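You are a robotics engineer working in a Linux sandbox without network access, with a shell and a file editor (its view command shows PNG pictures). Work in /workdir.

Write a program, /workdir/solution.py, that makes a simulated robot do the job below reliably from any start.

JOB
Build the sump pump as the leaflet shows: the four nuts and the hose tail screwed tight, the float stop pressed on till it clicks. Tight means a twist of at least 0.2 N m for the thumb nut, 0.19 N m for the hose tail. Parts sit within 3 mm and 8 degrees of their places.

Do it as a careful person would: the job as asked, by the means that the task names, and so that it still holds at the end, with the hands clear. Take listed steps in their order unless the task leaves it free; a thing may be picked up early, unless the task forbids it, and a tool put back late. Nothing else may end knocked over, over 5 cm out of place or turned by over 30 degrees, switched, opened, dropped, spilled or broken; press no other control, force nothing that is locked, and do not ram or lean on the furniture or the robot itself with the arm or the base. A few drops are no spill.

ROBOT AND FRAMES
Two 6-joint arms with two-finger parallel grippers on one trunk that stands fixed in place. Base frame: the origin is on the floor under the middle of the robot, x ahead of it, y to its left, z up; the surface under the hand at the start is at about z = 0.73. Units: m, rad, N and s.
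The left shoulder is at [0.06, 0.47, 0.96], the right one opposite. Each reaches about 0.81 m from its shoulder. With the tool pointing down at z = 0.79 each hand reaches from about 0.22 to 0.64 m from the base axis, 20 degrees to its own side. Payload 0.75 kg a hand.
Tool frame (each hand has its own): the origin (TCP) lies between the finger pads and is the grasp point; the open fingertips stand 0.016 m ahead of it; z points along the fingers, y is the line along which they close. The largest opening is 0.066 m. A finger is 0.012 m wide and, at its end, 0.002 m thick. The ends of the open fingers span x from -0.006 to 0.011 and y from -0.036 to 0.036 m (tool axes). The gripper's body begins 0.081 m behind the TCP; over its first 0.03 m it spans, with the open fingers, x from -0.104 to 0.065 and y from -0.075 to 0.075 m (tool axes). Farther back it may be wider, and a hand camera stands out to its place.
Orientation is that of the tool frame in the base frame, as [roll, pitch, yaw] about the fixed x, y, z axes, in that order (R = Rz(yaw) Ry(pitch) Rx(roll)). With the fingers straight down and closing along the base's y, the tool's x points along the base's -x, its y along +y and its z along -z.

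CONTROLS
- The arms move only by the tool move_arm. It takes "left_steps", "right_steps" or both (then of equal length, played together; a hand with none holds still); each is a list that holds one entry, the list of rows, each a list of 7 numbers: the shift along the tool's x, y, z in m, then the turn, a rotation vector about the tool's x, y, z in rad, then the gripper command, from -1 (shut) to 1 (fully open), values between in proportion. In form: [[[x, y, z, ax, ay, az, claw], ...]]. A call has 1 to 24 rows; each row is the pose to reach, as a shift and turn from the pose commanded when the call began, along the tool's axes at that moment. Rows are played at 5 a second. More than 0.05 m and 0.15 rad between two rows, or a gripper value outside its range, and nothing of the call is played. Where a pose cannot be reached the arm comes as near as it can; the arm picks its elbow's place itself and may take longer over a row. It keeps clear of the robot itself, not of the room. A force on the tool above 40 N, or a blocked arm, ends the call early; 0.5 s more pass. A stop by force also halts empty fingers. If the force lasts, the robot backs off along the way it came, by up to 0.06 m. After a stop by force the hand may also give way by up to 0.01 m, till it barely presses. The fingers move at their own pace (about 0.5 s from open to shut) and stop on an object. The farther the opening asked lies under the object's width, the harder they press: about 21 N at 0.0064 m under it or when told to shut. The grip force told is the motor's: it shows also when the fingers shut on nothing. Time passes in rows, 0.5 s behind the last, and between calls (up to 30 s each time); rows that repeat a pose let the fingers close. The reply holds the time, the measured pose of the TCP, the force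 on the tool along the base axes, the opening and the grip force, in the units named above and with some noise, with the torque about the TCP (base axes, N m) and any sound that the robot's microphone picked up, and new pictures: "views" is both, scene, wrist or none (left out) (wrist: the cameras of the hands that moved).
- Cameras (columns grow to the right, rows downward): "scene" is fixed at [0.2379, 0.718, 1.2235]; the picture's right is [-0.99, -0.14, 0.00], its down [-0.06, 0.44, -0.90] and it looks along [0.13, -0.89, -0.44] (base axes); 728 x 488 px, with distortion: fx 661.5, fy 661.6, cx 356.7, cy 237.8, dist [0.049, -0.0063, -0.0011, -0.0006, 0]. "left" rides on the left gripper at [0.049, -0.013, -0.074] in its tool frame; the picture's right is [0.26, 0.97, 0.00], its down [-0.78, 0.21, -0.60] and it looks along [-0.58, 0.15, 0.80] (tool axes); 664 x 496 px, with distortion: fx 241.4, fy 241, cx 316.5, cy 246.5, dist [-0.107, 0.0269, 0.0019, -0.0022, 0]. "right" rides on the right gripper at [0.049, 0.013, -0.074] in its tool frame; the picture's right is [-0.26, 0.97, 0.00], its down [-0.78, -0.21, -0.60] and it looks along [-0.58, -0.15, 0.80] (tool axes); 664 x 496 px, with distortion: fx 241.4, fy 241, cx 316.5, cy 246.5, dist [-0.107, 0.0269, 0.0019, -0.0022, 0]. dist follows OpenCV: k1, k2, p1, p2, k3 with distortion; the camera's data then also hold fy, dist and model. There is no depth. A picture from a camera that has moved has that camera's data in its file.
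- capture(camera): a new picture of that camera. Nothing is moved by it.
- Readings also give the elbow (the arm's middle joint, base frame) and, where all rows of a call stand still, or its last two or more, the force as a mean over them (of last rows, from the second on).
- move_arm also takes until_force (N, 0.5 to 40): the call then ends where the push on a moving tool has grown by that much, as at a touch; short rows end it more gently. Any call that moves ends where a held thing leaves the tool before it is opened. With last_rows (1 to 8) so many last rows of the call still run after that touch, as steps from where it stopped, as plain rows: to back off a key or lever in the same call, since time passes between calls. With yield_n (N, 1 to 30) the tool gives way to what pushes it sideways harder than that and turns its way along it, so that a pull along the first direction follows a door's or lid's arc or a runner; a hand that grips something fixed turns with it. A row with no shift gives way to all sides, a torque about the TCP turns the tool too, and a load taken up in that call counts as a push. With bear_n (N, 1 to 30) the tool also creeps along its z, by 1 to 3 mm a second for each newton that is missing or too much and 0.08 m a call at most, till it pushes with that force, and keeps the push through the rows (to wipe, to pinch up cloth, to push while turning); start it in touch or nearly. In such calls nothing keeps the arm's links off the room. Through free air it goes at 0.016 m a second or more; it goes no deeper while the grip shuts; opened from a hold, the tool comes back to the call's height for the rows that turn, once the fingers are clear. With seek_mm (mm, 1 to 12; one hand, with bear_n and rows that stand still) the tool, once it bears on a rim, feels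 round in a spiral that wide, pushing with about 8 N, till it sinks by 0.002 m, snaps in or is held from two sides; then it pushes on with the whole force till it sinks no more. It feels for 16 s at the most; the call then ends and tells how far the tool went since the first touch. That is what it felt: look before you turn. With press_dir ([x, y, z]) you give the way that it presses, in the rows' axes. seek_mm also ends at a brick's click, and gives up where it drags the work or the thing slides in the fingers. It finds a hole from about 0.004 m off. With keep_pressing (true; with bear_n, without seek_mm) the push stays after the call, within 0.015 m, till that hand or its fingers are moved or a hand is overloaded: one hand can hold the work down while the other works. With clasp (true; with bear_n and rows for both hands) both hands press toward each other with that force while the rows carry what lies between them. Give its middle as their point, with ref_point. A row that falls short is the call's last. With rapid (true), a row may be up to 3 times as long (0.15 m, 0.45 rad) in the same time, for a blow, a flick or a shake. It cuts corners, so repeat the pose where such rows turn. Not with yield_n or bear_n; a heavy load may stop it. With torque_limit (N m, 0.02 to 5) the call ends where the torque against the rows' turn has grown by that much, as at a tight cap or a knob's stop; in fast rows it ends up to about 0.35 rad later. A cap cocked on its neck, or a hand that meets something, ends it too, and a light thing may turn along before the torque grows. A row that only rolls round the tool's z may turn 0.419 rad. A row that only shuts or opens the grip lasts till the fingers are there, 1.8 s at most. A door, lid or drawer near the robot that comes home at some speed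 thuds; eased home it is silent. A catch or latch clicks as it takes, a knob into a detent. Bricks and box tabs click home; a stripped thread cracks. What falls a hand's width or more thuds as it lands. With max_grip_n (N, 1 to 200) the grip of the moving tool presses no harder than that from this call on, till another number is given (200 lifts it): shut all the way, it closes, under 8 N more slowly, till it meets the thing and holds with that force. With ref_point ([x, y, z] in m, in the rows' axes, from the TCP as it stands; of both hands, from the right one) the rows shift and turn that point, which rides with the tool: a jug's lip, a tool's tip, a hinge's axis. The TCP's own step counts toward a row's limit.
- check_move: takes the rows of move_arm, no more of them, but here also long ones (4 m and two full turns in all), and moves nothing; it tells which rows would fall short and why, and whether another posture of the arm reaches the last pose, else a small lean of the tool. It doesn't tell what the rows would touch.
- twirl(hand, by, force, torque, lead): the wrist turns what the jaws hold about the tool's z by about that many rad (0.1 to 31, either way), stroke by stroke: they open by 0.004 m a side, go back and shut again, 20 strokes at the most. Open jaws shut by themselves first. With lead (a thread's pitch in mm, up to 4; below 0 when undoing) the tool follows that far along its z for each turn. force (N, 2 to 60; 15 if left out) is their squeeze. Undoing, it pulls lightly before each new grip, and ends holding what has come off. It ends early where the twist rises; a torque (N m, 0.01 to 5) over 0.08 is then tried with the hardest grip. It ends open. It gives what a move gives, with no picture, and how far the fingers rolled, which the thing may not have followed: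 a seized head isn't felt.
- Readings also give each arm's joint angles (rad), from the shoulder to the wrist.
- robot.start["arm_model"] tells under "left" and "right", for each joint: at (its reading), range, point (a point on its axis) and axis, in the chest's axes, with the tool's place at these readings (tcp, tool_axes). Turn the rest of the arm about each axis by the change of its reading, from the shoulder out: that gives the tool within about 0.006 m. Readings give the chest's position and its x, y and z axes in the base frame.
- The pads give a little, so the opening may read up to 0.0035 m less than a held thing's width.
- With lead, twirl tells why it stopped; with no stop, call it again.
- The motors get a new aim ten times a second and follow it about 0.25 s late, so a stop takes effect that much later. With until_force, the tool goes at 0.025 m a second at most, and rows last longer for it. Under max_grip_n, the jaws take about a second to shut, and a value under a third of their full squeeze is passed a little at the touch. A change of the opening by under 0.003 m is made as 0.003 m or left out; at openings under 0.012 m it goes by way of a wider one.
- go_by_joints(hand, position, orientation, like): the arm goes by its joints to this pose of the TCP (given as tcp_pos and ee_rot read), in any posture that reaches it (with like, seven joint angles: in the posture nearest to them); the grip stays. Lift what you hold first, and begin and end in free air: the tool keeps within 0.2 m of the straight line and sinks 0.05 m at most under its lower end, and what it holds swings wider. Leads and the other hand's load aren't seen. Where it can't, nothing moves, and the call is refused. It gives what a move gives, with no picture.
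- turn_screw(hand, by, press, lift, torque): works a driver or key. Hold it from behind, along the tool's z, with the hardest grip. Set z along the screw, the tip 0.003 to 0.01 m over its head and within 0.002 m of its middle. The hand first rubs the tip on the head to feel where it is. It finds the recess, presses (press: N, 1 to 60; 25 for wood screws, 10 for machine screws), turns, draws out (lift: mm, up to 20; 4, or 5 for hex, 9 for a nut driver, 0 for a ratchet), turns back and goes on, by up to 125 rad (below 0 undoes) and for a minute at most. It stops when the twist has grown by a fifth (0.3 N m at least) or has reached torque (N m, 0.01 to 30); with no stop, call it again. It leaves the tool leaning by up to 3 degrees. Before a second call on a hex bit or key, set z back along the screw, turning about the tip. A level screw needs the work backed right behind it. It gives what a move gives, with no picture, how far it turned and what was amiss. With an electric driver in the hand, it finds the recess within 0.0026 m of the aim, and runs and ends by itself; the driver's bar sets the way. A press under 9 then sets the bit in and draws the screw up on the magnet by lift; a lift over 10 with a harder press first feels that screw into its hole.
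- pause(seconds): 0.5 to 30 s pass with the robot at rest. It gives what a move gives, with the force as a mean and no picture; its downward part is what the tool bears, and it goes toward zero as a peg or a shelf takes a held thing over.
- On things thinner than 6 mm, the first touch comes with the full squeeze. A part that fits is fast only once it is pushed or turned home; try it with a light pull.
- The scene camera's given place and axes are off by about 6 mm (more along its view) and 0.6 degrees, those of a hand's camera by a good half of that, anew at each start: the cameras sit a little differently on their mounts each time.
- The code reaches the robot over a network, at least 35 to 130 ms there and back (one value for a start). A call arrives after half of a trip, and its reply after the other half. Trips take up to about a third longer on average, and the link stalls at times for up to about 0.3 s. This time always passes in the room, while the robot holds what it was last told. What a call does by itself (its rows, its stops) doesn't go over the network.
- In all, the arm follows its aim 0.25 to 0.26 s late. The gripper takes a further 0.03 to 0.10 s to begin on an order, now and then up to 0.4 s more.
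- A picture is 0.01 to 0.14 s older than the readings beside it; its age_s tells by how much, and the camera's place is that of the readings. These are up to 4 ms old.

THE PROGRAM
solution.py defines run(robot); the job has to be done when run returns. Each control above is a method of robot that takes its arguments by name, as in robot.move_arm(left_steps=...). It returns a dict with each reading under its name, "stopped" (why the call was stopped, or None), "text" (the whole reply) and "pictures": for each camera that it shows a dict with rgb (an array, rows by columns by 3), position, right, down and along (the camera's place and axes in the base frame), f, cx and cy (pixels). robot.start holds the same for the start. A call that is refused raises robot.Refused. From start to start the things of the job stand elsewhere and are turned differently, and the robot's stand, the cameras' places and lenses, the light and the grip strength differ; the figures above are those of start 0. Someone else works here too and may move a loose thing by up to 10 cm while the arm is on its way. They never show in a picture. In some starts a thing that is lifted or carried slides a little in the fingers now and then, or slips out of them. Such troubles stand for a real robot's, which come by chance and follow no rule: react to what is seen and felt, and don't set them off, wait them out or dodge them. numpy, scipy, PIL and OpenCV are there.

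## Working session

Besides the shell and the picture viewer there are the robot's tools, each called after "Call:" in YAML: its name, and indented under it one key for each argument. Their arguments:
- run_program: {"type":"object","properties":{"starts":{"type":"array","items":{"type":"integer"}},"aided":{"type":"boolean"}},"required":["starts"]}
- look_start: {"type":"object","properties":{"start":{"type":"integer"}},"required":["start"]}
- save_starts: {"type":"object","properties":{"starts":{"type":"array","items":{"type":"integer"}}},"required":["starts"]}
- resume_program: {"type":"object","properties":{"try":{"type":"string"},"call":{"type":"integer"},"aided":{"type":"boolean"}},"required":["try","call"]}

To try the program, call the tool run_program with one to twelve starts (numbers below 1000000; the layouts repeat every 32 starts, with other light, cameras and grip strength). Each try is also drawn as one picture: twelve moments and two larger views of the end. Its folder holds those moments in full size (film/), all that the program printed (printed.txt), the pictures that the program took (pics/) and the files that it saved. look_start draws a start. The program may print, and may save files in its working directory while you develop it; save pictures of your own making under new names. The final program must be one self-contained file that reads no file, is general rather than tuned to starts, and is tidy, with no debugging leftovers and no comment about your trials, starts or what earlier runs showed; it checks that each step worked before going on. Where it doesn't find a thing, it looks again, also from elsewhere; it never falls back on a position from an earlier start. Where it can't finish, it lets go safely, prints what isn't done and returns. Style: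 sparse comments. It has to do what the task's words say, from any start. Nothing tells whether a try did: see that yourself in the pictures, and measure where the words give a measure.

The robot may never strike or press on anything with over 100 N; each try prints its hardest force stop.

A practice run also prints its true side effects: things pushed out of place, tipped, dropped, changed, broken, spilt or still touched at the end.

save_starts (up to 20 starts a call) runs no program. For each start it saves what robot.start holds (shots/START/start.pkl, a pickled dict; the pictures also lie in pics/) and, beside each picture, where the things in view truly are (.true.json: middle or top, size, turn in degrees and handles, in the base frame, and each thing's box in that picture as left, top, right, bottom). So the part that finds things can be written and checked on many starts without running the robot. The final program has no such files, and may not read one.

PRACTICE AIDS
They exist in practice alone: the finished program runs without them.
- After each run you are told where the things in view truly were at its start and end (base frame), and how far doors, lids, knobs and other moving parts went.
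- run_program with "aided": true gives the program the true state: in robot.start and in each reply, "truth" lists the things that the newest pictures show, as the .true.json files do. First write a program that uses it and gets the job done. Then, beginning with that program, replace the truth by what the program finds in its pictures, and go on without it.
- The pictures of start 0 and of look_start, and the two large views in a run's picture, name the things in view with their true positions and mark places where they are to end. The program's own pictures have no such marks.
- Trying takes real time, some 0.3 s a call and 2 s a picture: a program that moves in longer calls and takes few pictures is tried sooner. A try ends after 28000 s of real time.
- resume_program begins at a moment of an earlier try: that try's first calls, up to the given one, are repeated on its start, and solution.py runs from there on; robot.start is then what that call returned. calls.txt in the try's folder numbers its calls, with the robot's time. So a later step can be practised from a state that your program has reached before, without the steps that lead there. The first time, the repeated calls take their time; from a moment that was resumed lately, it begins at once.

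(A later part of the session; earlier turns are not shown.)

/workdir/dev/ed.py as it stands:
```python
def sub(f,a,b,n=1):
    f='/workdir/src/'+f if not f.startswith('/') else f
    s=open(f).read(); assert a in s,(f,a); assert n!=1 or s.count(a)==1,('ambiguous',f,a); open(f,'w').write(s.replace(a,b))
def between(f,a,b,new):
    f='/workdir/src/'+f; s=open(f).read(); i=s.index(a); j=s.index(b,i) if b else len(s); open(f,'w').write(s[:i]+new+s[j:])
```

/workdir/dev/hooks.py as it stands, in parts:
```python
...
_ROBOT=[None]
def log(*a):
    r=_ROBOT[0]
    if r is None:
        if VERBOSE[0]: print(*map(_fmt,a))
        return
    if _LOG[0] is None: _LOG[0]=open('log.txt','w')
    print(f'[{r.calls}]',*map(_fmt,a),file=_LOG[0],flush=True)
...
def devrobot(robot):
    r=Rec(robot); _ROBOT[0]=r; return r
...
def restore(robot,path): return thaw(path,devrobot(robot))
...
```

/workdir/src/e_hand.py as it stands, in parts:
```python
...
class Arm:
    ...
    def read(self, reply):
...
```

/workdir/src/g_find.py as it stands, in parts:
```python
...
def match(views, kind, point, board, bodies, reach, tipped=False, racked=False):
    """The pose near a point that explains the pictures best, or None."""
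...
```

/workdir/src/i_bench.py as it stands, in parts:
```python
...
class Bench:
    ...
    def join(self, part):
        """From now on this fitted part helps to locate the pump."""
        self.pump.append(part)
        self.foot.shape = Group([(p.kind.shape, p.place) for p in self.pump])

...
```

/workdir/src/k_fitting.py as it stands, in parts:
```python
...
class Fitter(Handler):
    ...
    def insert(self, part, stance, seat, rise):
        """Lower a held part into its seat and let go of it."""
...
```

```bash
cd /workdir; cat > dev/full.py <<'E'
exec(open('/workdir/dev/xarm.py').read())
import traceback
class Abort(BaseException): pass
LIMIT=dict(troubles=6,real=4200,until=None)
_ck=checkpoint; _N=[0]
def checkpoint(b,tag):
    _ck(b,tag)
    _N[0]+=tag.startswith('trouble')
    if _N[0]>=LIMIT['troubles'] or _time.time()-_T0>LIMIT['real'] or (LIMIT['until'] and tag.startswith(LIMIT['until'])): raise Abort(tag)
_run=run
def guarded(f):
    try: f()
    except Abort as e: log('ABORT',e); print('abort',e)
    except Exception: log(traceback.format_exc()); print(traceback.format_exc()[-300:])
def run(robot): guarded(lambda:_run(devrobot(robot)))
def resumed(path,prep=None):
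    def run(robot):
        def f():
            b=restore(robot,glob.glob('/workdir/runs/'+path)[0])
            if prep: prep(b)
            global Fitter; F=Fitter; Fitter=lambda r:b
            try: _run(_ROBOT[0])
            finally: Fitter=F
        guarded(f)
    return run
E
cat > solution.py <<'E'
exec(open('/workdir/dev/full.py').read())
LIMIT.update(troubles=4,real=1500)
E
cat > dev/build.py <<'E'
import glob,re
s=''.join(open(f).read() for f in sorted(glob.glob('/workdir/src/*.py')))
s='\n'.join(l for l in s.split('\n') if not l.endswith('#D'))
open('/workdir/final.py','w').write(s); compile(s,'final','exec')
print(len(s.split('\n')),'lines;',sum(len(l)>120 for l in s.split('\n')),'too long')
E
python3 dev/build.py
```

```text
1984 lines; 21 too long
```

Call:
run_program:
  starts: [0,1,4,23]
  aided: true

```text
start 0: the program ran to its end; ended at 109 s after 57 calls; force stops 0; side effects: none; picture: runs/038_start0/film.png
truly, at the start (base frame, m): pump foot middle [0.427, -0.157, 0.794], turned -89.0 degrees; inlet screen middle [0.55, -0.043, 0.75], turned -95.0 degrees; ceramic shaft middle [0.571, -0.1, 0.779], turned -89.0 degrees; thrust bush middle [0.319, -0.136, 0.746], turned 70.0 degrees; pump casing middle [0.581, 0.185, 0.764], turned 168.0 degrees; impeller middle [0.536, -0.171, 0.764], turned 13.0 degrees; casing seal middle [0.569, -0.31, 0.754], turned -89.0 degrees; pump motor middle [0.543, -0.533, 0.781], turned 164.0 degrees; stud washer middle [0.425, 0.01, 0.751], turned -89.0 degrees; stud washer middle [0.425, 0.062, 0.751], turned -89.0 degrees; stud washer middle [0.37, 0.01, 0.751], turned -89.0 degrees; stud washer middle [0.37, 0.062, 0.751], turned -89.0 degrees; check valve middle [0.316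, 0.163, 0.759], turned 38.0 degrees; switch float middle [0.415, -0.515, 0.76], turned -21.0 degrees; thumb nut middle [0.336, -0.453, 0.749], turned -96.0 degrees; thumb nut middle [0.392, -0.398, 0.749], turned 144.0 degrees
truly, at the end (base frame, m): pump foot middle [0.427, -0.157, 0.794], turned -89.0 degrees; inlet screen middle [0.55, -0.043, 0.75], turned -95.0 degrees; ceramic shaft middle [0.571, -0.1, 0.779], turned -89.0 degrees; thrust bush middle [0.319, -0.136, 0.746], turned 70.0 degrees; pump casing middle [0.581, 0.185, 0.764], turned 168.0 degrees; impeller middle [0.536, -0.171, 0.764], turned 13.0 degrees; pump motor middle [0.543, -0.533, 0.781], turned 164.0 degrees; stud washer middle [0.425, 0.01, 0.751], turned -89.0 degrees; stud washer middle [0.425, 0.062, 0.751], turned -89.0 degrees; stud washer middle [0.37, 0.01, 0.751], turned -89.0 degrees; stud washer middle [0.37, 0.062, 0.751], turned -89.0 degrees; check valve middle [0.316, 0.163, 0.759], turned 38.0 degrees; switch float middle [0.415, -0.515, 0.76], turned -21.0 degrees; thumb nut middle [0.336, -0.453, 0.749], turned -96.0 degrees; thumb nut middle [0.392, -0.398, 0.749], turned 144.0 degrees; thumb nut middle [0.592, -0.255, 0.749], turned 89.0 degrees
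(side, 0.003), lean, lean * (2 - 1.9 * kind.round))), reach)
  File "/workdir/src/i_bench.py", line 181, in see
    spreads = (4, 2.5, 1.5, 1, 1)[kind.radius < 0.04:]
              ~~~~~~~~~~~~~~~~~~~^^^^^^^^^^^^^^^^^^^^^
TypeError: slice indices must be integers or None or have an __index__ method

start 1: the program ran to its end; ended at 114 s after 57 calls; force stops 0; side effects: none; picture: runs/038_start1/film.png
truly, at the start (base frame, m): pump foot middle [0.402, -0.032, 0.794], turned -90.0 degrees; inlet screen middle [0.524, 0.08, 0.75], turned 148.0 degrees; ceramic shaft middle [0.547, 0.022, 0.779], turned -90.0 degrees; thrust bush middle [0.299, 0.166, 0.746], turned -25.0 degrees; pump casing middle [0.517, 0.257, 0.764], turned 73.0 degrees; impeller middle [0.519, -0.099, 0.764], turned 45.0 degrees; casing seal middle [0.541, -0.188, 0.754], turned -90.0 degrees; pump motor middle [0.512, -0.354, 0.781], turned -132.0 degrees; stud washer middle [0.403, 0.135, 0.751], turned -90.0 degrees; stud washer middle [0.403, 0.187, 0.751], turned -90.0 degrees; stud washer middle [0.348, 0.135, 0.751], turned -90.0 degrees; stud washer middle [0.348, 0.187, 0.751], turned -90.0 degrees; check valve middle [0.304, 0.1, 0.759], turned -1.0 degrees; switch float middle [0.331, -0.422, 0.76], turned -15.0 degrees; thumb nut middle [0.259, -0.141, 0.739], turned -144.0 degrees; thumb nut middle [0.26, -0.013, 0.743], turned 90.0 degrees
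truly, at the end (base frame, m): pump foot middle [0.402, -0.032, 0.794], turned -90.0 degrees; inlet screen middle [0.524, 0.08, 0.75], turned 148.0 degrees; ceramic shaft middle [0.547, 0.022, 0.779], turned -90.0 degrees; thrust bush middle [0.299, 0.166, 0.746], turned -25.0 degrees; pump casing middle [0.517, 0.257, 0.764], turned 73.0 degrees; impeller middle [0.519, -0.099, 0.764], turned 45.0 degrees; casing seal middle [0.541, -0.188, 0.754], turned -90.0 degrees; pump motor middle [0.512, -0.354, 0.781], turned -132.0 degrees; stud washer middle [0.403, 0.135, 0.751], turned -90.0 degrees; stud washer middle [0.403, 0.187, 0.751], turned -90.0 degrees; stud washer middle [0.348, 0.135, 0.751], turned -90.0 degrees; stud washer middle [0.348, 0.187, 0.751], turned -90.0 degrees; check valve middle [0.304, 0.1, 0.759], turned -1.0 degrees; switch float middle [0.331, -0.422, 0.76], turned -15.0 degrees; thumb nut middle [0.259, -0.141, 0.739], turned -144.0 degrees; thumb nut middle [0.26, -0.013, 0.743], turned 90.0 degrees
(side, 0.003), lean, lean * (2 - 1.9 * kind.round))), reach)
  File "/workdir/src/i_bench.py", line 181, in see
    spreads = (4, 2.5, 1.5, 1, 1)[kind.radius < 0.04:]
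              ~~~~~~~~~~~~~~~~~~~^^^^^^^^^^^^^^^^^^^^^
TypeError: slice indices must be integers or None or have an __index__ method

start 4: the program ran to its end; ended at 121 s after 60 calls; force stops 0; side effects: none; picture: runs/038_start4/film.png
truly, at the start (base frame, m): pump foot middle [0.453, 0.025, 0.794], turned -90.0 degrees; inlet screen middle [0.598, 0.15, 0.75], turned -90.0 degrees; ceramic shaft middle [0.598, 0.08, 0.779], turned -90.0 degrees; thrust bush middle [0.526, 0.171, 0.746], turned 131.0 degrees; pump casing middle [0.565, 0.292, 0.764], turned 108.0 degrees; impeller middle [0.324, 0.067, 0.764], turned 19.0 degrees; casing seal middle [0.593, -0.13, 0.754], turned -90.0 degrees; pump motor middle [0.573, -0.303, 0.781], turned 81.0 degrees; stud washer middle [0.453, 0.192, 0.751], turned -90.0 degrees; stud washer middle [0.453, 0.244, 0.751], turned -90.0 degrees; stud washer middle [0.398, 0.192, 0.751], turned -90.0 degrees; stud washer middle [0.398, 0.244, 0.751], turned -90.0 degrees; check valve middle [0.289, 0.154, 0.737], turned -78.0 degrees; switch float middle [0.284, -0.332, 0.751], turned 87.0 degrees; thumb nut middle [0.324, -0.062, 0.749], turned -24.0 degrees; thumb nut middle [0.507, -0.188, 0.749], turned -52.0 degrees
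truly, at the end (base frame, m): pump foot middle [0.453, 0.025, 0.794], turned -90.0 degrees; inlet screen middle [0.598, 0.15, 0.75], turned -90.0 degrees; ceramic shaft middle [0.598, 0.08, 0.779], turned -90.0 degrees; thrust bush middle [0.526, 0.171, 0.746], turned 131.0 degrees; pump casing middle [0.565, 0.292, 0.764], turned 108.0 degrees; impeller middle [0.324, 0.067, 0.764], turned 19.0 degrees; casing seal middle [0.593, -0.13, 0.754], turned -90.0 degrees; pump motor middle [0.573, -0.303, 0.781], turned 81.0 degrees; stud washer middle [0.453, 0.192, 0.751], turned -90.0 degrees; stud washer middle [0.453, 0.244, 0.751], turned -90.0 degrees; stud washer middle [0.398, 0.192, 0.751], turned -90.0 degrees; stud washer middle [0.398, 0.244, 0.751], turned -90.0 degrees; check valve middle [0.289, 0.154, 0.737], turned -78.0 degrees; switch float middle [0.284, -0.332, 0.751], turned 87.0 degrees; thumb nut middle [0.324, -0.062, 0.749], turned -24.0 degrees; thumb nut middle [0.507, -0.188, 0.749], turned -52.0 degrees
(side, 0.003), lean, lean * (2 - 1.9 * kind.round))), reach)
  File "/workdir/src/i_bench.py", line 181, in see
    spreads = (4, 2.5, 1.5, 1, 1)[kind.radius < 0.04:]
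              ~~~~~~~~~~~~~~~~~~~^^^^^^^^^^^^^^^^^^^^^
TypeError: slice indices must be integers or None or have an __index__ method

start 23: the program ran to its end; ended at 121 s after 60 calls; force stops 0; side effects: none; picture: runs/038_start23/film.png
truly, at the start (base frame, m): pump foot middle [0.46, -0.102, 0.794], turned 10.0 degrees; inlet screen middle [0.627, 0.102, 0.75], turned -17.0 degrees; ceramic shaft middle [0.648, 0.03, 0.779], turned -90.0 degrees; thrust bush middle [0.381, 0.105, 0.746], turned -31.0 degrees; pump casing middle [0.645, 0.303, 0.764], turned 129.0 degrees; impeller middle [0.659, -0.057, 0.764], turned 99.0 degrees; casing seal middle [0.643, -0.18, 0.754], turned -90.0 degrees; pump motor middle [0.63, -0.317, 0.781], turned 0.0 degrees; stud washer middle [0.503, 0.142, 0.751], turned -90.0 degrees; stud washer middle [0.503, 0.194, 0.751], turned -90.0 degrees; stud washer middle [0.448, 0.142, 0.751], turned -90.0 degrees; stud washer middle [0.448, 0.194, 0.751], turned -90.0 degrees; check valve middle [0.54, 0.132, 0.759], turned 47.0 degrees; switch float middle [0.355, -0.232, 0.753], turned -15.0 degrees; thumb nut middle [0.436, -0.444, 0.743], turned -178.0 degrees; thumb nut middle [0.418, -0.354, 0.749], turned -179.0 degrees
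truly, at the end (base frame, m): pump foot middle [0.46, -0.102, 0.794], turned 10.0 degrees; inlet screen middle [0.627, 0.102, 0.75], turned -17.0 degrees; ceramic shaft middle [0.648, 0.03, 0.779], turned -90.0 degrees; thrust bush middle [0.381, 0.105, 0.746], turned -31.0 degrees; pump casing middle [0.645, 0.303, 0.764], turned 129.0 degrees; impeller middle [0.659, -0.057, 0.764], turned 99.0 degrees; casing seal middle [0.643, -0.18, 0.754], turned -90.0 degrees; pump motor middle [0.63, -0.317, 0.781], turned 0.0 degrees; stud washer middle [0.503, 0.142, 0.751], turned -90.0 degrees; stud washer middle [0.503, 0.194, 0.751], turned -90.0 degrees; stud washer middle [0.448, 0.142, 0.751], turned -90.0 degrees; stud washer middle [0.448, 0.194, 0.751], turned -90.0 degrees; check valve middle [0.54, 0.132, 0.759], turned 47.0 degrees; switch float middle [0.355, -0.232, 0.753], turned -15.0 degrees; thumb nut middle [0.436, -0.444, 0.743], turned -178.0 degrees; thumb nut middle [0.418, -0.354, 0.749], turned -179.0 degrees
(side, 0.003), lean, lean * (2 - 1.9 * kind.round))), reach)
  File "/workdir/src/i_bench.py", line 181, in see
    spreads = (4, 2.5, 1.5, 1, 1)[kind.radius < 0.04:]
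              ~~~~~~~~~~~~~~~~~~~^^^^^^^^^^^^^^^^^^^^^
TypeError: slice indices must be integers or None or have an __index__ method
```

```bash
cd /workdir; python3 - <<'E'
import sys; sys.path.insert(0,'dev')
from ed import *
sub('i_bench.py',"(4, 2.5, 1.5, 1, 1)[kind.radius < 0.04:]","(4,) * int(kind.radius > 0.04) + (2.5, 1.5, 1, 1)")
E
grep -v "^.....found\|calib\|foot " runs/038_start0/log.txt | head -12 | cut -c1-200
cat > solution.py <<'E'
exec(open('/workdir/dev/full.py').read())
LIMIT.update(troubles=2,real=1500)
run=resumed('038_start0/ck_survey.pkl')
E
```

```text
[54] label [-0.9,137.6,-10.,-1.1]
[54] checkpoint survey call 54 t 95.80 real 127 cpu 11
[54] PLAN ceramic shaft 0.7 direct take right 0.0 at [568.5,-105.,742.3] grasp 24 lean 24 w 8 put right 0.1 at [422.,-165.5,757.8] grasp 24 lean 24 w 8
[57] Traceback (most recent call last):
  File "<string>", line 12, in guarded
  File "<string>", line 15, in <lambda>
  File "/workdir/src/k_fitting.py", line 303, in run
    action()
    ~~~~~~^^
  File "/workdir/src/k_fitting.py", line 285, in build
    self.persist(lambda: self.mount(seat), 8)
    ~~~~~~~~~~~~^^^^^^^^^^^^^^^^^^^^^^^^^^^^^
```

Call:
resume_program:
  try: "038_start0"
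  call: 54
  aided: true

```text
start 0: the program ran to its end; ended at 955 s after 604 calls; force stops 0; side effects: none; picture: runs/039_start0/film.png
truly, at the start (base frame, m): pump foot middle [0.427, -0.157, 0.794], turned -89.0 degrees; inlet screen middle [0.55, -0.043, 0.75], turned -95.0 degrees; ceramic shaft middle [0.571, -0.1, 0.779], turned -89.0 degrees; thrust bush middle [0.319, -0.136, 0.746], turned 70.0 degrees; pump casing middle [0.581, 0.185, 0.764], turned 168.0 degrees; impeller middle [0.536, -0.171, 0.764], turned 13.0 degrees; casing seal middle [0.569, -0.31, 0.754], turned -89.0 degrees; pump motor middle [0.543, -0.533, 0.781], turned 164.0 degrees; stud washer middle [0.425, 0.01, 0.751], turned -89.0 degrees; stud washer middle [0.425, 0.062, 0.751], turned -89.0 degrees; stud washer middle [0.37, 0.01, 0.751], turned -89.0 degrees; stud washer middle [0.37, 0.062, 0.751], turned -89.0 degrees; check valve middle [0.316, 0.163, 0.759], turned 38.0 degrees; switch float middle [0.415, -0.515, 0.76], turned -21.0 degrees; thumb nut middle [0.336, -0.453, 0.749], turned -96.0 degrees; thumb nut middle [0.392, -0.398, 0.749], turned 144.0 degrees
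truly, at the end (base frame, m): pump foot middle [0.427, -0.158, 0.794], turned -89.0 degrees; inlet screen middle [0.428, -0.163, 0.762], turned 25.0 degrees; pump casing middle [0.427, -0.188, 0.794], turned -89.0 degrees; impeller middle [0.428, -0.163, 0.803], turned 29.0 degrees; casing seal middle [0.426, -0.163, 0.793], turned -136.0 degrees; pump motor middle [0.427, -0.162, 0.835], turned -89.0 degrees; stud washer middle [0.379, -0.116, 0.803], turned -150.0 degrees; stud washer middle [0.381, -0.21, 0.803], turned -44.0 degrees; stud washer middle [0.475, -0.208, 0.803], turned -179.0 degrees; stud washer middle [0.473, -0.114, 0.803], turned 106.0 degrees; check valve middle [0.316, 0.163, 0.759], turned 38.0 degrees; switch float middle [0.415, -0.515, 0.76], turned -21.0 degrees; thumb nut middle [0.336, -0.453, 0.749], turned -96.0 degrees; thumb nut middle [0.379, -0.116, 0.811], turned 114.0 degrees; thumb nut middle [0.592, -0.255, 0.749], turned 89.0 degrees; hose tail middle [0.308, -0.182, 0.766], turned -90.0 degrees
abort 12nut
```

```bash
cd /workdir; cut -c1-150 runs/039_start0/log.txt | grep -v "  stroke" | head -150
```

```text
[54] PLAN ceramic shaft 0.7 direct take right 0.0 at [568.5,-105.,742.3] grasp 24 lean 24 w 8 put right 0.1 at [422.,-165.5,757.8] grasp 24 lean 24 w 
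[57]   see ceramic shaft 0.72 66 col 0.99 [-1.3,-0.1,-0.] [-0.2,-0.3,0.] | err -3.8,-5.6,0.2 tilt 0.5/0
[60]   see ceramic shaft 0.63 106 col 0.98 [0.6,-0.1,-0.2] [0.2,-0.,0.] | err -3.1,-5.4,0.0 tilt 0.3/0
[63] at [0.6,-0.8,0.8]
[64] grip 7.00 8.00 20.80
[66]   see ceramic shaft 0.68 45 col 0.99 [2.4,-0.7,0.5] [-0.3,-2.2,-0.] | err -3.9,-3.9,0.2 tilt 2.0/1
[66] PLAN ceramic shaft 0.1 direct take - put right 0.1 at [422.,-165.5,757.8] grasp 22 lean 22 w 7
[68]   see ceramic shaft 0.81 45 col 0.99 [0.1,-0.,-0.] [0.1,-0.3,-0.] | err -5.1,-2.6,-0.7 tilt 0.8/0
[68]   see pump foot 0.75 438 col 0.96 [0.1,0.,0.6] [0.1,-0.5,-0.1] | err -4.9,-3.3,0.6 tilt 0.5/0 yaw -91/-89.0
[71]   see ceramic shaft 0.75 45 col 0.99 [-0.1,-0.1,-0.] [-0.2,0.1,0.] | err -4.9,-2.8,-0.7 tilt 0.8/1
[71]   see pump foot 0.74 594 col 0.97 [0.2,0.2,0.] [0.1,-0.2,-0.] | err -4.8,-3.4,0.6 tilt 0.7/0 yaw -91/-89.0
[74]   start [-0.5,-0.6,17.3] [-0.1,0.1,0.1]
[75]   lower 14.33 [-0.6,-0.2,14.5] [-0.4, 0.2, 1.6]
[76]   lower 11.33 [0.1,-0.4,12.] [-0.6, -0.2, 1.4]
[77]   lower 8.33 [1.1,-0.5,10.4] [0.9, 0.6, 1.2]
[78]   lower 5.70 [1.,-0.6,6.5] [0.5, 0.6, 0.0]
[79]   lower 1.53 [1.2,-0.4,2.5] [0.7, -0.4, 1.4]
[80]   lower -3.47 [1.6,-0.4,-0.9] [-1.4, -1.6, 5.9]
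[81]   lower -5.00 [2.,-0.2,-1.] [0.4, -1.7, 5.1]
[82]   see ceramic shaft 0.64 33 col 0.98 [-0.1,0.1,0.1] [0.2,0.1,-0.] | err -3.6,-3.5,-0.7 tilt 0.4/1
[82]   left -0.93 [1.9,-0.1,-0.9] [0.2,-0.5,-0.]
[87]   see pump foot 0.72 452 col 0.97 [-0.1,-0.2,0.3] [-0.,0.1,0.] | err -5.0,-3.4,1.0 tilt 0.6/0 yaw -91/-89.0
[87]   see ceramic shaft 0.75 41 col 0.99 [-0.,0.5,-0.5] [0.,-0.5,-0.] | err -5.6,-3.3,-0.0 tilt 0.5/0
[87] CHECK ceramic shaft True [-0.,0.5,-0.5] [0.,-0.5,-0.]
[87] checkpoint 00shaft call 87 t 133.50 real 134 cpu 1
[87] PLAN inlet screen 0.9 direct take right 0.1 at [545.6,-47.2,741.6] grasp 24 lean 24 w 58 put right 0.2 at [422.1,-165.8,755.] grasp 24 lean 23 w 
[89]   see inlet screen 0.63 227 col 0.56 [1.4,-1.1,0.2] [-0.6,0.,0.] | err -2.8,-4.8,0.3 tilt 0.6/0
[92]   see inlet screen 0.67 322 col 0.55 [0.4,0.2,0.3] [0.1,-0.4,-0.] | err -2.5,-4.6,0.7 tilt 0.6/0
[95] at [0.6,-0.5,1.4]
[96] grip 57.10 57.80 21.20
[98]   see inlet screen 0.57 281 col 0.76 [-0.3,-0.4,0.1] [-0.1,-0.1,-0.] | err -2.1,-4.9,0.1 tilt 0.7/1
[98] PLAN inlet screen 0.4 direct take - put right 0.4 at [422.1,-165.8,755.] grasp 24 lean 23 w 57
[101]   see inlet screen 0.56 281 col 0.93 [0.5,0.1,-0.9] [0.4,-0.7,0.] | err -5.9,-0.7,-1.1 tilt 0.7/1
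[101]   see pump foot 0.67 402 col 0.97 [-0.9,-0.5,0.7] [0.2,-0.7,-0.] | err -5.5,-2.3,0.6 tilt 0.8/0 yaw -91/-89.0
[104]   see inlet screen 0.55 283 col 0.93 [0.3,-0.,-0.2] [-0.2,-0.3,0.] | err -6.4,-1.0,-0.7 tilt 0.7/1
[104]   see pump foot 0.67 401 col 0.97 [0.1,-0.1,0.3] [0.,-0.,0.] | err -5.6,-2.4,0.9 tilt 0.8/0 yaw -91/-89.0
[107]   see inlet screen 0.64 262 col 0.99 [-0.1,0.,0.2] [-0.3,1.2,0.] | err -5.9,-0.8,-1.3 tilt 1.9/2
[107]   see pump foot 0.71 508 col 0.96 [-0.2,0.5,-0.] [0.1,0.1,0.] | err -5.1,-2.2,0.9 tilt 0.8/0 yaw -91/-89.0
[110]   start [-0.7,-1.1,22.3] [0.,0.1,-0.1]
[111]   lower 19.34 [-0.5,0.2,19.7] [0.9, 0.7, 1.2]
[112]   lower 16.34 [0.1,0.5,16.8] [-2.4, -1.2, -0.9]
[113]   lower 13.34 [-0.,-1.,14.6] [-2.0, -0.1, 1.8]
[114]   lower 10.34 [0.4,-0.4,11.2] [0.4, 0.1, 0.7]
[115]   lower 9.20 [0.4,0.1,10.3] [0.2, 1.1, 2.1]
[116]   lower 5.29 [0.3,-0.7,5.8] [-2.9, -1.5, 0.8]
[117]   lower 0.29 [0.6,0.4,-0.5] [-0.7, -0.5, 1.1]
[118]   lower -4.71 [0.4,0.1,-1.9] [-5.2, -3.9, 5.9]
[119]   lower -5.00 [0.4,-0.8,-1.7] [-3.1, -1.6, 4.8]
[120]   see inlet screen 0.70 213 col 0.99 [-0.7,0.2,0.7] [0.4,-0.3,0.] | err -5.3,-2.4,-0.5 tilt 0.6/0
[120]   left -0.95 [-0.3,-0.6,-1.] [0.3,-0.3,-0.1]
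[125]   see pump foot 0.71 720 col 0.97 [0.4,-0.4,0.2] [-0.,-0.1,0.] | err -5.6,-2.5,1.1 tilt 0.9/0 yaw -91/-89.0
[125]   see inlet screen 0.85 176 col 0.99 [-1.,-0.5,-0.7] [0.2,0.1,-0.] | err -5.4,-3.3,0.9 tilt 1.0/0
[125] CHECK inlet screen True [-1.,-0.5,-0.7] [0.2,0.1,-0.]
[125] checkpoint 01screen call 125 t 176.30 real 195 cpu 3
[125] PLAN thrust bush 0.7 direct take right 0.4 at [314.8,-138.3,740.9] grasp 0 lean 0 w 17 put right 0.2 at [421.5,-164.8,772.4] grasp 0 lean 1 w 17
[127]   see thrust bush 0.77 55 col 0.97 [1.1,-0.,-3.2] [0.1,0.2,0.] | err -3.6,-1.4,-3.7 tilt 0.1/0
[129]   see thrust bush 0.73 79 col 0.94 [0.3,0.2,0.9] [-0.1,0.4,-0.] | err -3.6,-1.0,-2.8 tilt 0.4/0
[131] at [-0.1,0.1,0.1]
[132] grip 16.00 16.80 21.10
[134]   see thrust bush 0.73 55 col 0.98 [0.3,-0.1,1.2] [0.5,0.5,0.] | err -3.6,-0.1,-2.8 tilt 0.8/1
[134] PLAN thrust bush 0.6 direct take - put right 0.6 at [421.5,-164.8,772.4] grasp 1 lean 1 w 16
[136]   see thrust bush 0.77 53 col 0.90 [-0.2,0.2,0.1] [-0.3,1.9,-0.] | err -4.3,-1.7,-1.1 tilt 2.8/1
[136]   see pump foot 0.67 420 col 0.97 [-0.4,0.7,0.7] [0.2,-0.3,0.1] | err -4.8,-2.5,0.7 tilt 0.4/0 yaw -91/-89.0
[136]   see ceramic shaft 0.69 20 col 0.99 [-0.,0.,-0.] [0.6,-0.2,0.] | err -5.3,-2.3,0.2 tilt 1.0/0
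[142]   see thrust bush 0.72 54 col 0.79 [-0.1,-0.1,0.1] [-0.6,-1.,-0.] | err -6.1,-3.9,-0.8 tilt 1.5/3
[142]   see pump foot 0.71 354 col 0.98 [0.9,-0.2,0.2] [0.1,0.,-0.1] | err -5.1,-3.3,0.9 tilt 0.4/0 yaw -91/-89.0
[142]   see ceramic shaft 0.72 22 col 0.99 [-0.1,-0.1,-0.1] [-0.1,-0.1,-0.] | err -5.6,-3.0,0.3 tilt 1.0/0
[144]   start [0.,0.2,63.8] [-0.1,0.1,-0.1]
[145]   lower 60.78 [0.9,0.7,59.1] [-0.7, -0.7, 0.5]
[146]   lower 57.78 [1.,0.5,56.8] [0.4, -0.2, 0.2]
[147]   lower 54.78 [-0.1,-0.1,53.8] [0.9, 0.4, 0.3]
[148]   lower 52.30 [-0.2,-0.4,51.7] [1.0, 1.5, 1.5]
[149]   lower 46.72 [0.2,-0.9,46.5] [0.8, 0.4, 0.9]
[150]   lower 41.72 [0.1,-0.7,40.9] [-1.8, -1.5, 0.6]
[151]   lower 36.72 [0.,-0.6,35.1] [-0.3, -1.0, 0.9]
[152]   lower 31.72 [-0.5,-0.2,31.6] [0.8, 0.1, -0.4]
[153]   lower 26.72 [-0.7,-0.4,27.2] [0.6, -0.1, 0.1]
[154]   lower 21.72 [-0.8,-0.4,21.7] [0.5, 0.3, 1.7]
[155]   lower 16.72 [0.4,-0.4,16.5] [-0.4, -0.2, 0.2]
[156]   lower 11.72 [0.5,-0.8,11.3] [0.8, -0.4, 0.5]
[157]   lower 6.72 [0.4,-0.7,6.4] [-0.5, 0.4, 0.1]
[158]   lower 1.72 [0.2,-0.8,0.7] [0.5, -0.4, 1.5]
[159]   lower -3.28 [0.1,-0.3,-1.2] [-0.5, -1.1, 6.0]
[160]   lower -5.00 [0.,-0.2,-1.3] [-2.2, -3.3, 8.8]
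[161]   see thrust bush 0.59 33 col 0.90 [-0.,-0.1,0.1] [0.1,-1.3,-0.] | err -5.6,-4.2,-1.6 tilt 2.2/2
[161]   left -1.22 [-0.,-0.4,-1.2] [0.2,-1.4,0.]
[166]   see pump foot 0.73 356 col 0.98 [0.1,0.,-0.1] [0.,-0.,0.] | err -5.1,-3.5,0.8 tilt 0.4/0 yaw -91/-89.0
[166]   see thrust bush 0.77 36 col 0.85 [-0.5,-0.5,-0.5] [0.1,-0.2,0.] | err -4.7,-3.9,-0.0 tilt 1.3/0
[166] CHECK thrust bush True [-0.5,-0.5,-0.5] [0.1,-0.2,0.]
[166] checkpoint 02bush call 166 t 242.20 real 291 cpu 5
[166] PLAN pump casing 3.4 relay take left 0.1 at [606.7,174.3,741.7] grasp 0 lean 1 w 18 put left 0.0 at [408.,136.2,742.] grasp 0 lean 0 w 18
[169]   see pump casing 0.73 608 col 0.94 [1.8,1.3,0.4] [0.6,-0.6,0.2] | err -0.8,-5.7,-0.2 tilt 0.3/0 yaw 167/168.0
[171]   see pump casing 0.75 738 col 0.93 [0.3,-0.3,-0.] [-0.3,0.2,-0.1] | err -1.2,-5.4,-0.3 tilt 0.6/0 yaw 167/168.0
[173] at [-0.2,0.2,1.]
[174] grip 17.10 17.80 20.70
[176]   see pump casing 0.73 919 col 0.94 [0.2,-0.,0.5] [0.1,0.1,0.1] | err -2.1,-5.5,-1.0 tilt 0.2/1 yaw 167/168.0
[176] PLAN pump casing 3.0 relay take - put left 0.0 at [408.,136.2,742.] grasp 0 lean 0 w 17
[179]   see pump casing 0.74 922 col 0.92 [0.,-0.1,-0.2] [-0.2,-0.1,0.] | err -0.2,-3.9,-0.3 tilt 0.6/1 yaw 0/2.0
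[181]   lower 6.16 [0.1,0.1,6.8] [-0.5, -0.1, -1.1]
[182]   lower 2.16 [0.4,-0.4,3.3] [0.4, -0.1, -0.8]
[183]   lower -1.84 [0.3,-0.2,0.3] [-0.2, -0.3, 2.0]
[184]   lower -5.84 [2.3,-2.5,-0.9] [-3.7, 2.9, 2.9]
[189]   see pump casing 0.74 760 col 0.92 [3.,-3.8,-0.3] [-0.1,0.2,0.1] | err -0.9,-3.5,-0.6 tilt 0.2/0 yaw 0/1.0
[189] PLAN pump casing 1.4 direct take right 0.4 at [411.,132.4,741.7] grasp 24 lean 24 w 18 put right 0.1 at [422.,-165.6,772.] grasp 24 lean 24 w 18
[194]   see pump casing 0.81 675 col 0.95 [0.6,-0.8,-2.7] [-0.3,-0.3,0.1] | err -0.3,-4.1,-3.2 tilt 0.5/0 yaw 0/1.0
[197]   see pump casing 0.79 835 col 0.91 [0.1,-0.2,0.] [-0.1,-0.1,-0.1] | err -0.3,-4.3,-3.1 tilt 0.6/0 yaw 0/1.0
[198] at [0.2,0.4,-0.7]
[199] grip 17.40 17.80 20.60
[201]   see pump casing 0.61 731 col 0.88 [-0.6,-1.8,-5.6] [-3.,3.8,-0.9] | err -1.1,-4.4,-3.1 tilt 6.1/6 yaw -1/0.0
[201]   see pump casing 0.78 734 col 0.88 [-0.5,-2.,-6.1] [-3.6,3.7,-0.9] | err -1.1,-4.4,-3.5 tilt 6.4/6 yaw -1/0.0
[201] PLAN pump casing 0.1 direct take - put right 0.1 at [422.,-165.6,772.] grasp 29 lean 30 w 17
[203]   see pump casing 0.77 758 col 0.95 [-0.1,-0.6,-1.4] [-0.9,0.9,-0.2] | err -6.7,-2.4,0.1 tilt 1.2/2 yaw -91/-90.0
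[203]   see pump foot 0.74 326 col 0.97 [-0.2,-0.3,0.3] [0.5,-0.4,0.1] | err -5.6,-3.2,0.2 tilt 0.6/0 yaw -91/-89.0
[206]   see pump casing 0.77 758 col 0.95 [0.,-0.,-0.1] [-0.1,0.,-0.] | err -6.4,-2.7,-0.4 tilt 0.6/0 yaw -90/-89.0
[206]   see pump foot 0.74 326 col 0.96 [0.2,0.1,0.] [0.1,-0.,-0.] | err -5.5,-3.3,0.3 tilt 0.7/0 yaw -91/-89.0
[209]   see pump casing 0.77 758 col 0.96 [0.,-0.,-0.1] [-0.,0.1,-0.] | err -6.4,-3.2,-0.2 tilt 0.5/0 yaw -90/-89.0
[209]   see pump foot 0.73 297 col 0.95 [-0.3,0.1,0.2] [0.,0.,0.] | err -5.5,-3.1,0.5 tilt 0.7/0 yaw -91/-89.0
[212]   start [0.4,0.3,47.3] [0.1,-0.1,-0.1]
[213]   lower 44.28 [0.2,0.1,44.7] [0.7, 0.1, 0.4]
[214]   lower 41.28 [0.2,0.3,42.] [-0.3, -0.1, -0.1]
[215]   lower 38.28 [-0.6,0.7,40.6] [-0.3, -0.4, 3.1]
[216]   lower 35.50 [-0.6,0.5,36.2] [0.5, 0.3, -0.4]
[217]   lower 31.25 [0.2,0.2,31.9] [1.1, 0.5, -1.2]
[218]   lower 26.25 [0.2,0.6,27.] [-0.3, -0.1, 0.6]
[219]   lower 21.25 [0.2,0.6,22.6] [-0.8, -0.9, 0.4]
[220]   lower 16.25 [0.5,0.2,16.2] [-0.9, -0.4, -0.4]
[221]   lower 11.25 [0.4,0.7,12.5] [-0.4, 1.6, 0.5]
[222]   lower 6.25 [0.5,0.4,7.4] [-0.7, 0.5, -0.6]
[223]   lower 1.25 [0.6,-0.2,2.2] [-0.4, 1.1, 1.5]
[224]   lower -3.75 [0.4,0.3,0.2] [-2.4, -1.6, 4.5]
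[225]   lower -5.00 [0.3,0.6,0.4] [-1.1, -0.4, 9.5]
[226]   see pump casing 0.77 727 col 0.97 [0.3,-0.5,-0.6] [-0.6,-0.1,-0.3] | err -5.9,-3.7,-0.4 tilt 0.8/0 yaw -91/-90.0
[226]   left -0.17 [0.6,0.,-0.2] [-0.1,-0.1,-0.4]
[231]   see pump foot 0.79 252 col 0.90 [-0.1,0.,-0.5] [0.,-0.,-0.1] | err -5.5,-3.0,0.0 tilt 0.8/0 yaw -91/-89.0
[231]   see pump casing 0.79 644 col 0.97 [0.6,-0.1,0.] [-0.2,0.,-0.] | err -5.9,-2.6,-0.7 tilt 0.6/0 yaw -91/-90.0
[231] CHECK pump casing True [0.6,-0.1,0.] [-0.2,0.,-0.]
[231] checkpoint 03casing call 231 t 338.40 real 428 cpu 9
[231] PLAN impeller 0.1 direct take right 0.0 at [531.4,-174.3,741.5] grasp 0 lean 0 w 25 put right 0.1 at [421.4,-164.9,780.3] grasp 0 lean 1 w 25
[233]   see impeller 0.76 121 col 0.91 [-0.4,-0.7,2.] [-0.1,0.2,0.] | err -4.6,-4.0,1.5 tilt 0.5/0
[236]   see impeller 0.75 174 col 0.84 [0.3,-0.1,-0.2] [-0.1,0.2,0.] | err -4.3,-3.8,1.3 tilt 0.6/0
[239] at [-0.4,-0.7,-1.2]
[240] grip 23.80 24.80 21.20
[242]   see impeller 0.73 148 col 0.90 [-0.1,-1.1,0.4] [0.3,0.4,0.] | err -5.1,-3.7,0.9 tilt 0.9/0
[242] PLAN impeller 0.1 direct take - put right 0.1 at [421.4,-164.9,780.3] grasp 1 lean 2 w 24
[244]   see impeller 0.80 148 col 0.94 [-0.2,-0.1,0.1] [-0.2,0.2,-0.] | err -5.2,-1.7,-0.5 tilt 1.9/2
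[244]   see pump foot 0.75 870 col 0.55 [-0.7,0.2,0.5] [0.3,-0.1,-0.1] | err -5.1,-2.5,0.4 tilt 0.4/0 yaw -91/-89.0
[244]   see ceramic shaft 0.65 18 col 0.94 [-0.1,-0.,-0.] [1.1,-2.4,-0.] | err -4.9,-2.9,-0.1 tilt 2.9/3
[247]   see impeller 0.79 148 col 0.97 [0.,-0.,0.1] [-0.,-0.1,0.] | err -5.2,-2.4,-0.3 tilt 0.8/1
[247]   see pump foot 0.75 824 col 0.58 [0.1,0.,-0.] [-0.,0.1,0.] | err -5.1,-2.6,0.4 tilt 0.3/0 yaw -91/-89.0
[247]   see ceramic shaft 0.00 0 col 0.00 [0.,0.,0.] [0.,0.,0.] | err -4.5,-4.4,-0.1 tilt 1.0/3
```

```bash
cd /workdir; cat > dev/sum.py <<'E'
import sys,glob,re
for run in sorted(glob.glob(f'/workdir/runs/{sys.argv[1]}*'),key=lambda r:int(r.split('start')[1])):
    out=[]; ev=[]; last=''
    try: L=open(run+'/log.txt').read().split('\n')
    except FileNotFoundError: continue
    for l in L:
        m=re.match(r'\[(\d+)\]\s+(.*)',l)
        if not m: 
            if 'Error' in l: out.append(l[:150])
            continue
        c,t=m.groups()
        if t.startswith('checkpoint') and 'trouble' not in t:
            w=t.split(); last=f'{w[1]}@{c} t{float(w[5]):.0f} real{w[7]} cpu{w[9]}'
            if ev: out.append(f"{w[1]}@{c}:"+','.join(ev))
            ev=[]
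        elif t.startswith('TROUBLE'): ev.append(f'T{c}({t[8:70]})')
        elif t.startswith('wiggle'): ev.append('w')
        elif t.startswith('PLAN') and 'relay take -' in t: ev.append('R')
        elif t.startswith('PLAN') and 'None' in t: ev.append('NOPLAN')
        elif t.startswith('TIGHT'): w=t.split(); ev.append(f'{w[3]}/{w[4]}/{float(w[5]):.1f}')
        elif t.startswith('CHECK') and 'False' in t: ev.append('chk')
        elif t.startswith('inspect failed'): ev.append(f'insp{c}')
        elif t.startswith('!!') and 'heard' not in t: ev.append(f'!{c}')
        elif t.startswith('!!'): ev.append(f"h{c}({t.split('heard')[1][1:14].strip()})")
        elif t.startswith('ABORT'): ev.append('ABORT')
    print(run.split('/')[-1],'last',last,'|',' '.join(out),'|',','.join(ev))
E
python3 dev/sum.py 039; grep -n "checkpoint" runs/039_start0/log.txt | cut -c1-80; awk '/checkpoint 10washer/{f=1} f' runs/039_start0/log.txt | cut -c1-130 | head -95 | tail -78
```

```text
039_start0 last 12nut@658 t954 real1601 cpu34 | 03casing@231:R 08washer@391:w 10washer@452:w 11nut@549:4/38/-0.7 12nut@658:4/38/-0.7 | ABORT
25:[87] checkpoint 00shaft call 87 t 133.50 real 134 cpu 1
54:[125] checkpoint 01screen call 125 t 176.30 real 195 cpu 3
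90:[166] checkpoint 02bush call 166 t 242.20 real 291 cpu 5
137:[231] checkpoint 03casing call 231 t 338.40 real 428 cpu 9
171:[270] checkpoint 04impeller call 270 t 381.60 real 506 cpu 11
198:[302] checkpoint 05seal call 302 t 415.50 real 571 cpu 13
225:[337] checkpoint 06motor call 337 t 454.90 real 643 cpu 15
249:[364] checkpoint 07washer call 364 t 488.60 real 698 cpu 19
274:[391] checkpoint 08washer call 391 t 525.80 real 767 cpu 22
298:[421] checkpoint 09washer call 421 t 562.20 real 814 cpu 26
323:[452] checkpoint 10washer call 452 t 605.30 real 869 cpu 28
393:[549] checkpoint 11nut call 549 t 774.10 real 1279 cpu 31
464:[658] checkpoint 12nut call 658 t 954.40 real 1601 cpu 34
[475]   lower -5.00 [0.2,-0.1,-0.4] [-4.3, -0.7, 9.0]
[476]   see thumb nut 0.76 72 col 0.92 [0.,-0.,-0.1] [0.,-0.,0.] | err -5.8,-4.2,0.4 tilt 0.5/0
[476]   left -0.57 [0.2,-0.1,-0.6] [0.2,-0.1,-0.2]
[481]   see pump foot 0.72 391 col 0.85 [-0.2,-0.1,-0.3] [-0.,-0.,-0.1] | err -4.0,-2.3,0.8 tilt 0.6/0 yaw -91/-89.0
[481]   see thumb nut 0.80 98 col 0.94 [0.2,-0.2,-0.2] [-0.1,0.1,0.] | err -5.9,-4.2,0.5 tilt 0.6/0
[481] CHECK thumb nut True [0.2,-0.2,-0.2] [-0.1,0.1,0.]
[481] WRENCH right 0.00 44.12 108.29
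[483]   see pump foot 0.70 353 col 0.88 [0.1,-0.,0.7] [0.2,-0.4,0.1] | err -4.1,-2.5,0.7 tilt 0.4/0 yaw -91/-89.0
[486]   see pump foot 0.67 389 col 0.89 [-0.5,0.1,0.3] [0.1,0.1,-0.2] | err -4.0,-2.1,1.0 tilt 0.4/0 yaw -91/-89.0
[488]   stroke 1 0.05 24.90 [0.5,-0.1,1.] [-3.2, -1.6, 0.4]
[489]   stroke 2 0.02 24.40 [-0.5,-0.5,1.3] [-4.5, -3.1, 0.7]
[490]   stroke 3 0.08 24.90 [-0.4,-0.4,1.6] [-2.9, -2.7, 2.8]
[491]   stroke 4 0.04 24.60 [-1.1,-0.8,1.6] [-2.9, -3.7, 3.1]
[492]   stroke 5 0.11 24.60 [-0.4,-0.3,1.7] [-3.8, -2.6, 2.3]
[493]   stroke 6 0.08 24.90 [-0.4,-0.3,1.8] [-3.4, -2.7, 2.7]
[494]   stroke 7 0.06 24.60 [-0.6,-0.4,2.] [-3.2, -2.1, 1.0]
[495]   stroke 8 0.03 24.90 [-0.2,-0.1,2.2] [-2.7, -2.3, 2.1]
[496]   stroke 9 0.06 24.60 [0.1,0.1,2.] [-1.4, -0.5, 0.1]
[497]   stroke 10 0.04 24.60 [-0.3,-0.,2.2] [-0.9, -2.0, 1.1]
[498]   stroke 11 0.11 24.90 [-0.3,-0.1,2.3] [-1.6, -1.5, 0.4]
[499]   stroke 12 0.04 24.60 [-0.5,-0.,2.4] [-1.3, -1.6, 2.4]
[502]   see pump foot 0.65 267 col 0.94 [-0.1,0.2,0.2] [0.,0.,0.1] | err -3.8,-2.0,1.2 tilt 0.4/0 yaw -91/-89.0
[505]   stroke 13 0.06 24.90 [0.9,-0.1,-0.1] [1.3, 2.6, -0.9]
[506]   stroke 14 0.05 24.60 [0.6,-0.4,-0.2] [0.9, 2.1, 0.6]
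[507]   stroke 15 0.02 24.60 [1.2,-0.2,-0.2] [3.3, 2.7, 0.2]
[508]   stroke 16 0.05 24.90 [1.,-0.5,-0.5] [3.6, 2.5, -0.6]
[509]   stroke 17 0.06 24.60 [1.,-0.4,-0.5] [2.3, 2.0, -0.6]
[510]   stroke 18 0.03 24.60 [1.2,-0.4,-0.6] [3.1, 3.1, -0.9]
[511]   stroke 19 0.04 24.60 [1.8,-0.1,-0.6] [3.6, 2.8, -2.0]
[512]   stroke 20 0.11 24.60 [1.4,-0.4,-0.9] [3.8, 3.7, -2.1]
[513]   stroke 21 0.05 24.90 [1.1,-0.4,-1.1] [2.2, 1.8, -0.2]
[514]   stroke 22 0.04 24.60 [1.2,-0.4,-1.] [0.8, 1.9, -0.3]
[515]   stroke 23 0.06 24.60 [0.7,-0.8,-1.1] [1.6, 2.3, 0.3]
[516]   stroke 24 0.07 24.90 [0.7,-0.7,-1.2] [1.5, 1.9, -1.0]
[519]   see pump foot 0.64 267 col 0.91 [0.5,0.,-0.] [-0.,-0.1,-0.4] | err -3.7,-2.4,1.2 tilt 0.4/0 yaw -91/-90.0
[522]   stroke 25 0.10 24.60 [-0.7,-0.5,-0.1] [-5.0, -4.7, 2.9]
[523]   stroke 26 0.11 24.90 [-2.1,-1.3,0.1] [-5.7, -5.0, 6.2]
[524]   stroke 27 0.05 24.90 [-1.,-0.4,0.4] [-4.0, -3.9, 3.5]
[525]   stroke 28 0.09 24.60 [-1.2,-0.6,0.6] [-3.9, -2.7, 2.9]
[526]   stroke 29 0.08 24.90 [-1.,-0.3,0.9] [-3.6, -3.7, 3.2]
[527]   stroke 30 0.04 24.60 [-1.7,-0.7,0.8] [-4.6, -3.9, 5.7]
[528]   stroke 31 0.04 24.60 [-0.8,-0.1,1.] [-2.3, -4.5, 3.9]
[529]   stroke 32 0.10 24.90 [-1.6,-0.6,1.3] [-5.6, -3.1, 1.2]
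[530]   stroke 33 0.09 24.40 [-1.1,-0.4,1.5] [-4.4, -4.2, 3.4]
[531]   stroke 34 0.05 24.60 [-1.2,-0.2,1.2] [-3.1, -3.4, 5.5]
[532]   stroke 35 0.15 24.90 [-1.,-0.3,1.6] [-2.6, -2.7, 0.1]
[536]   stroke 36 0.20 25.20 [-2.4,-0.6,1.5] [-2.8, -2.7, 2.1]
[540]   stroke 37 0.24 25.20 [-1.2,-0.2,1.4] [-2.7, -1.5, 1.4]
[544]   stroke 38 0.22 25.20 [-1.8,-0.2,1.6] [-3.6, -3.6, 2.1]
[549]   see pump foot 0.66 420 col 0.81 [-0.2,-0.1,-0.1] [-0.1,-0.,0.4] | err -4.8,-2.2,1.1 tilt 0.4/0 yaw -91/-89.0
[549]   see thumb nut 0.84 66 col 0.91 [0.6,-0.1,-0.7] [0.2,0.2,0.] | err -6.0,-4.6,0.9 tilt 0.4/0
[549]   see thumb nut 0.83 66 col 0.90 [0.4,-0.2,-5.5] [0.2,0.2,0.] | err -6.0,-4.4,1.3 tilt 0.4/0
[549] TIGHT thumb nut 4 38 -0.68
[549] checkpoint 11nut call 549 t 774.10 real 1279 cpu 31
[549] PLAN thumb nut 0.1 direct take right 0.0 at [497.6,-328.6,741.4] grasp 0 lean 0 w 26 put right 0.1 at [376.9,-116.3,809.8] g
[551]   see thumb nut 0.78 71 col 0.99 [-0.2,-0.3,0.8] [-0.1,-0.1,-0.] | err 22.5,-121.0,-61.8 tilt 0.2/0
[553]   see thumb nut 0.73 101 col 0.94 [-0.2,-0.,0.8] [-0.2,0.3,0.] | err 22.3,-121.0,-61.0 tilt 0.3/0
[556] at [0.3,0.8,-0.6]
[557] grip 24.90 25.50 20.60
[559]   see thumb nut 0.64 72 col 0.98 [1.6,-0.,1.] [-0.1,-0.4,0.] | err 23.6,-120.6,1.7 tilt 0.4/0
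[559] PLAN thumb nut 0.1 direct take - put right 0.1 at [376.9,-116.3,809.8] grasp 0 lean 0 w 25
[562]   see thumb nut 0.71 72 col 0.93 [0.1,0.,-0.1] [0.1,0.,0.] | err -98.3,91.5,28.2 tilt 0.7/0
[562]   see pump foot 0.68 432 col 0.93 [1.,-1.,1.2] [0.2,-0.8,0.1] | err -5.8,-2.9,1.1 tilt 0.8/0 yaw -91/-89.0
[565]   see thumb nut 0.71 72 col 0.94 [-0.1,0.,0.] [0.1,0.6,0.] | err -98.5,91.5,22.8 tilt 1.5/0
[565]   see pump foot 0.67 417 col 0.93 [0.,-0.1,0.] [0.,0.,0.] | err -5.9,-2.9,1.1 tilt 0.9/0 yaw -91/-89.0
[566]   start [0.3,-0.1,9.6] [-0.1,0.1,-0.2]
[567]   lower 6.61 [0.,0.2,6.2] [-0.2, 1.6, 0.9]
[568]   lower 3.61 [-0.3,0.7,3.1] [-0.2, 1.3, 0.9]
[569]   lower 0.61 [-0.6,0.2,0.1] [-2.7, -2.9, 1.7]
[570]   lower -2.39 [-0.4,0.2,0.] [-0.8, -2.3, 7.4]
[571]   lower -2.50 [-0.3,0.1,-0.] [-0.6, -0.5, 8.5]
[572]   lower -5.00 [-0.4,-0.,-0.2] [-1.7, -3.1, 12.8]
[573]   see thumb nut 0.75 71 col 0.95 [-0.3,0.1,0.1] [-0.2,0.8,-0.] | err -99.3,90.6,5.5 tilt 1.6/0
[573]   left -0.02 [-0.7,0.1,-0.] [-0.2,0.7,-0.1]
[577]   see pump foot 0.69 409 col 0.89 [-0.,0.1,0.] [0.,-0.,0.1] | err -5.9,-2.9,1.1 tilt 0.9/0 yaw -91/-89.0
[577]   see thumb nut 0.83 99 col 0.89 [-0.3,0.3,0.2] [0.1,-0.4,0.] | err -99.7,90.7,5.7 tilt 0.4/0
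[577] CHECK thumb nut True [-0.3,0.3,0.2] [0.1,-0.4,0.]
[577] WRENCH right 0.00 -116.31 -52.14
```

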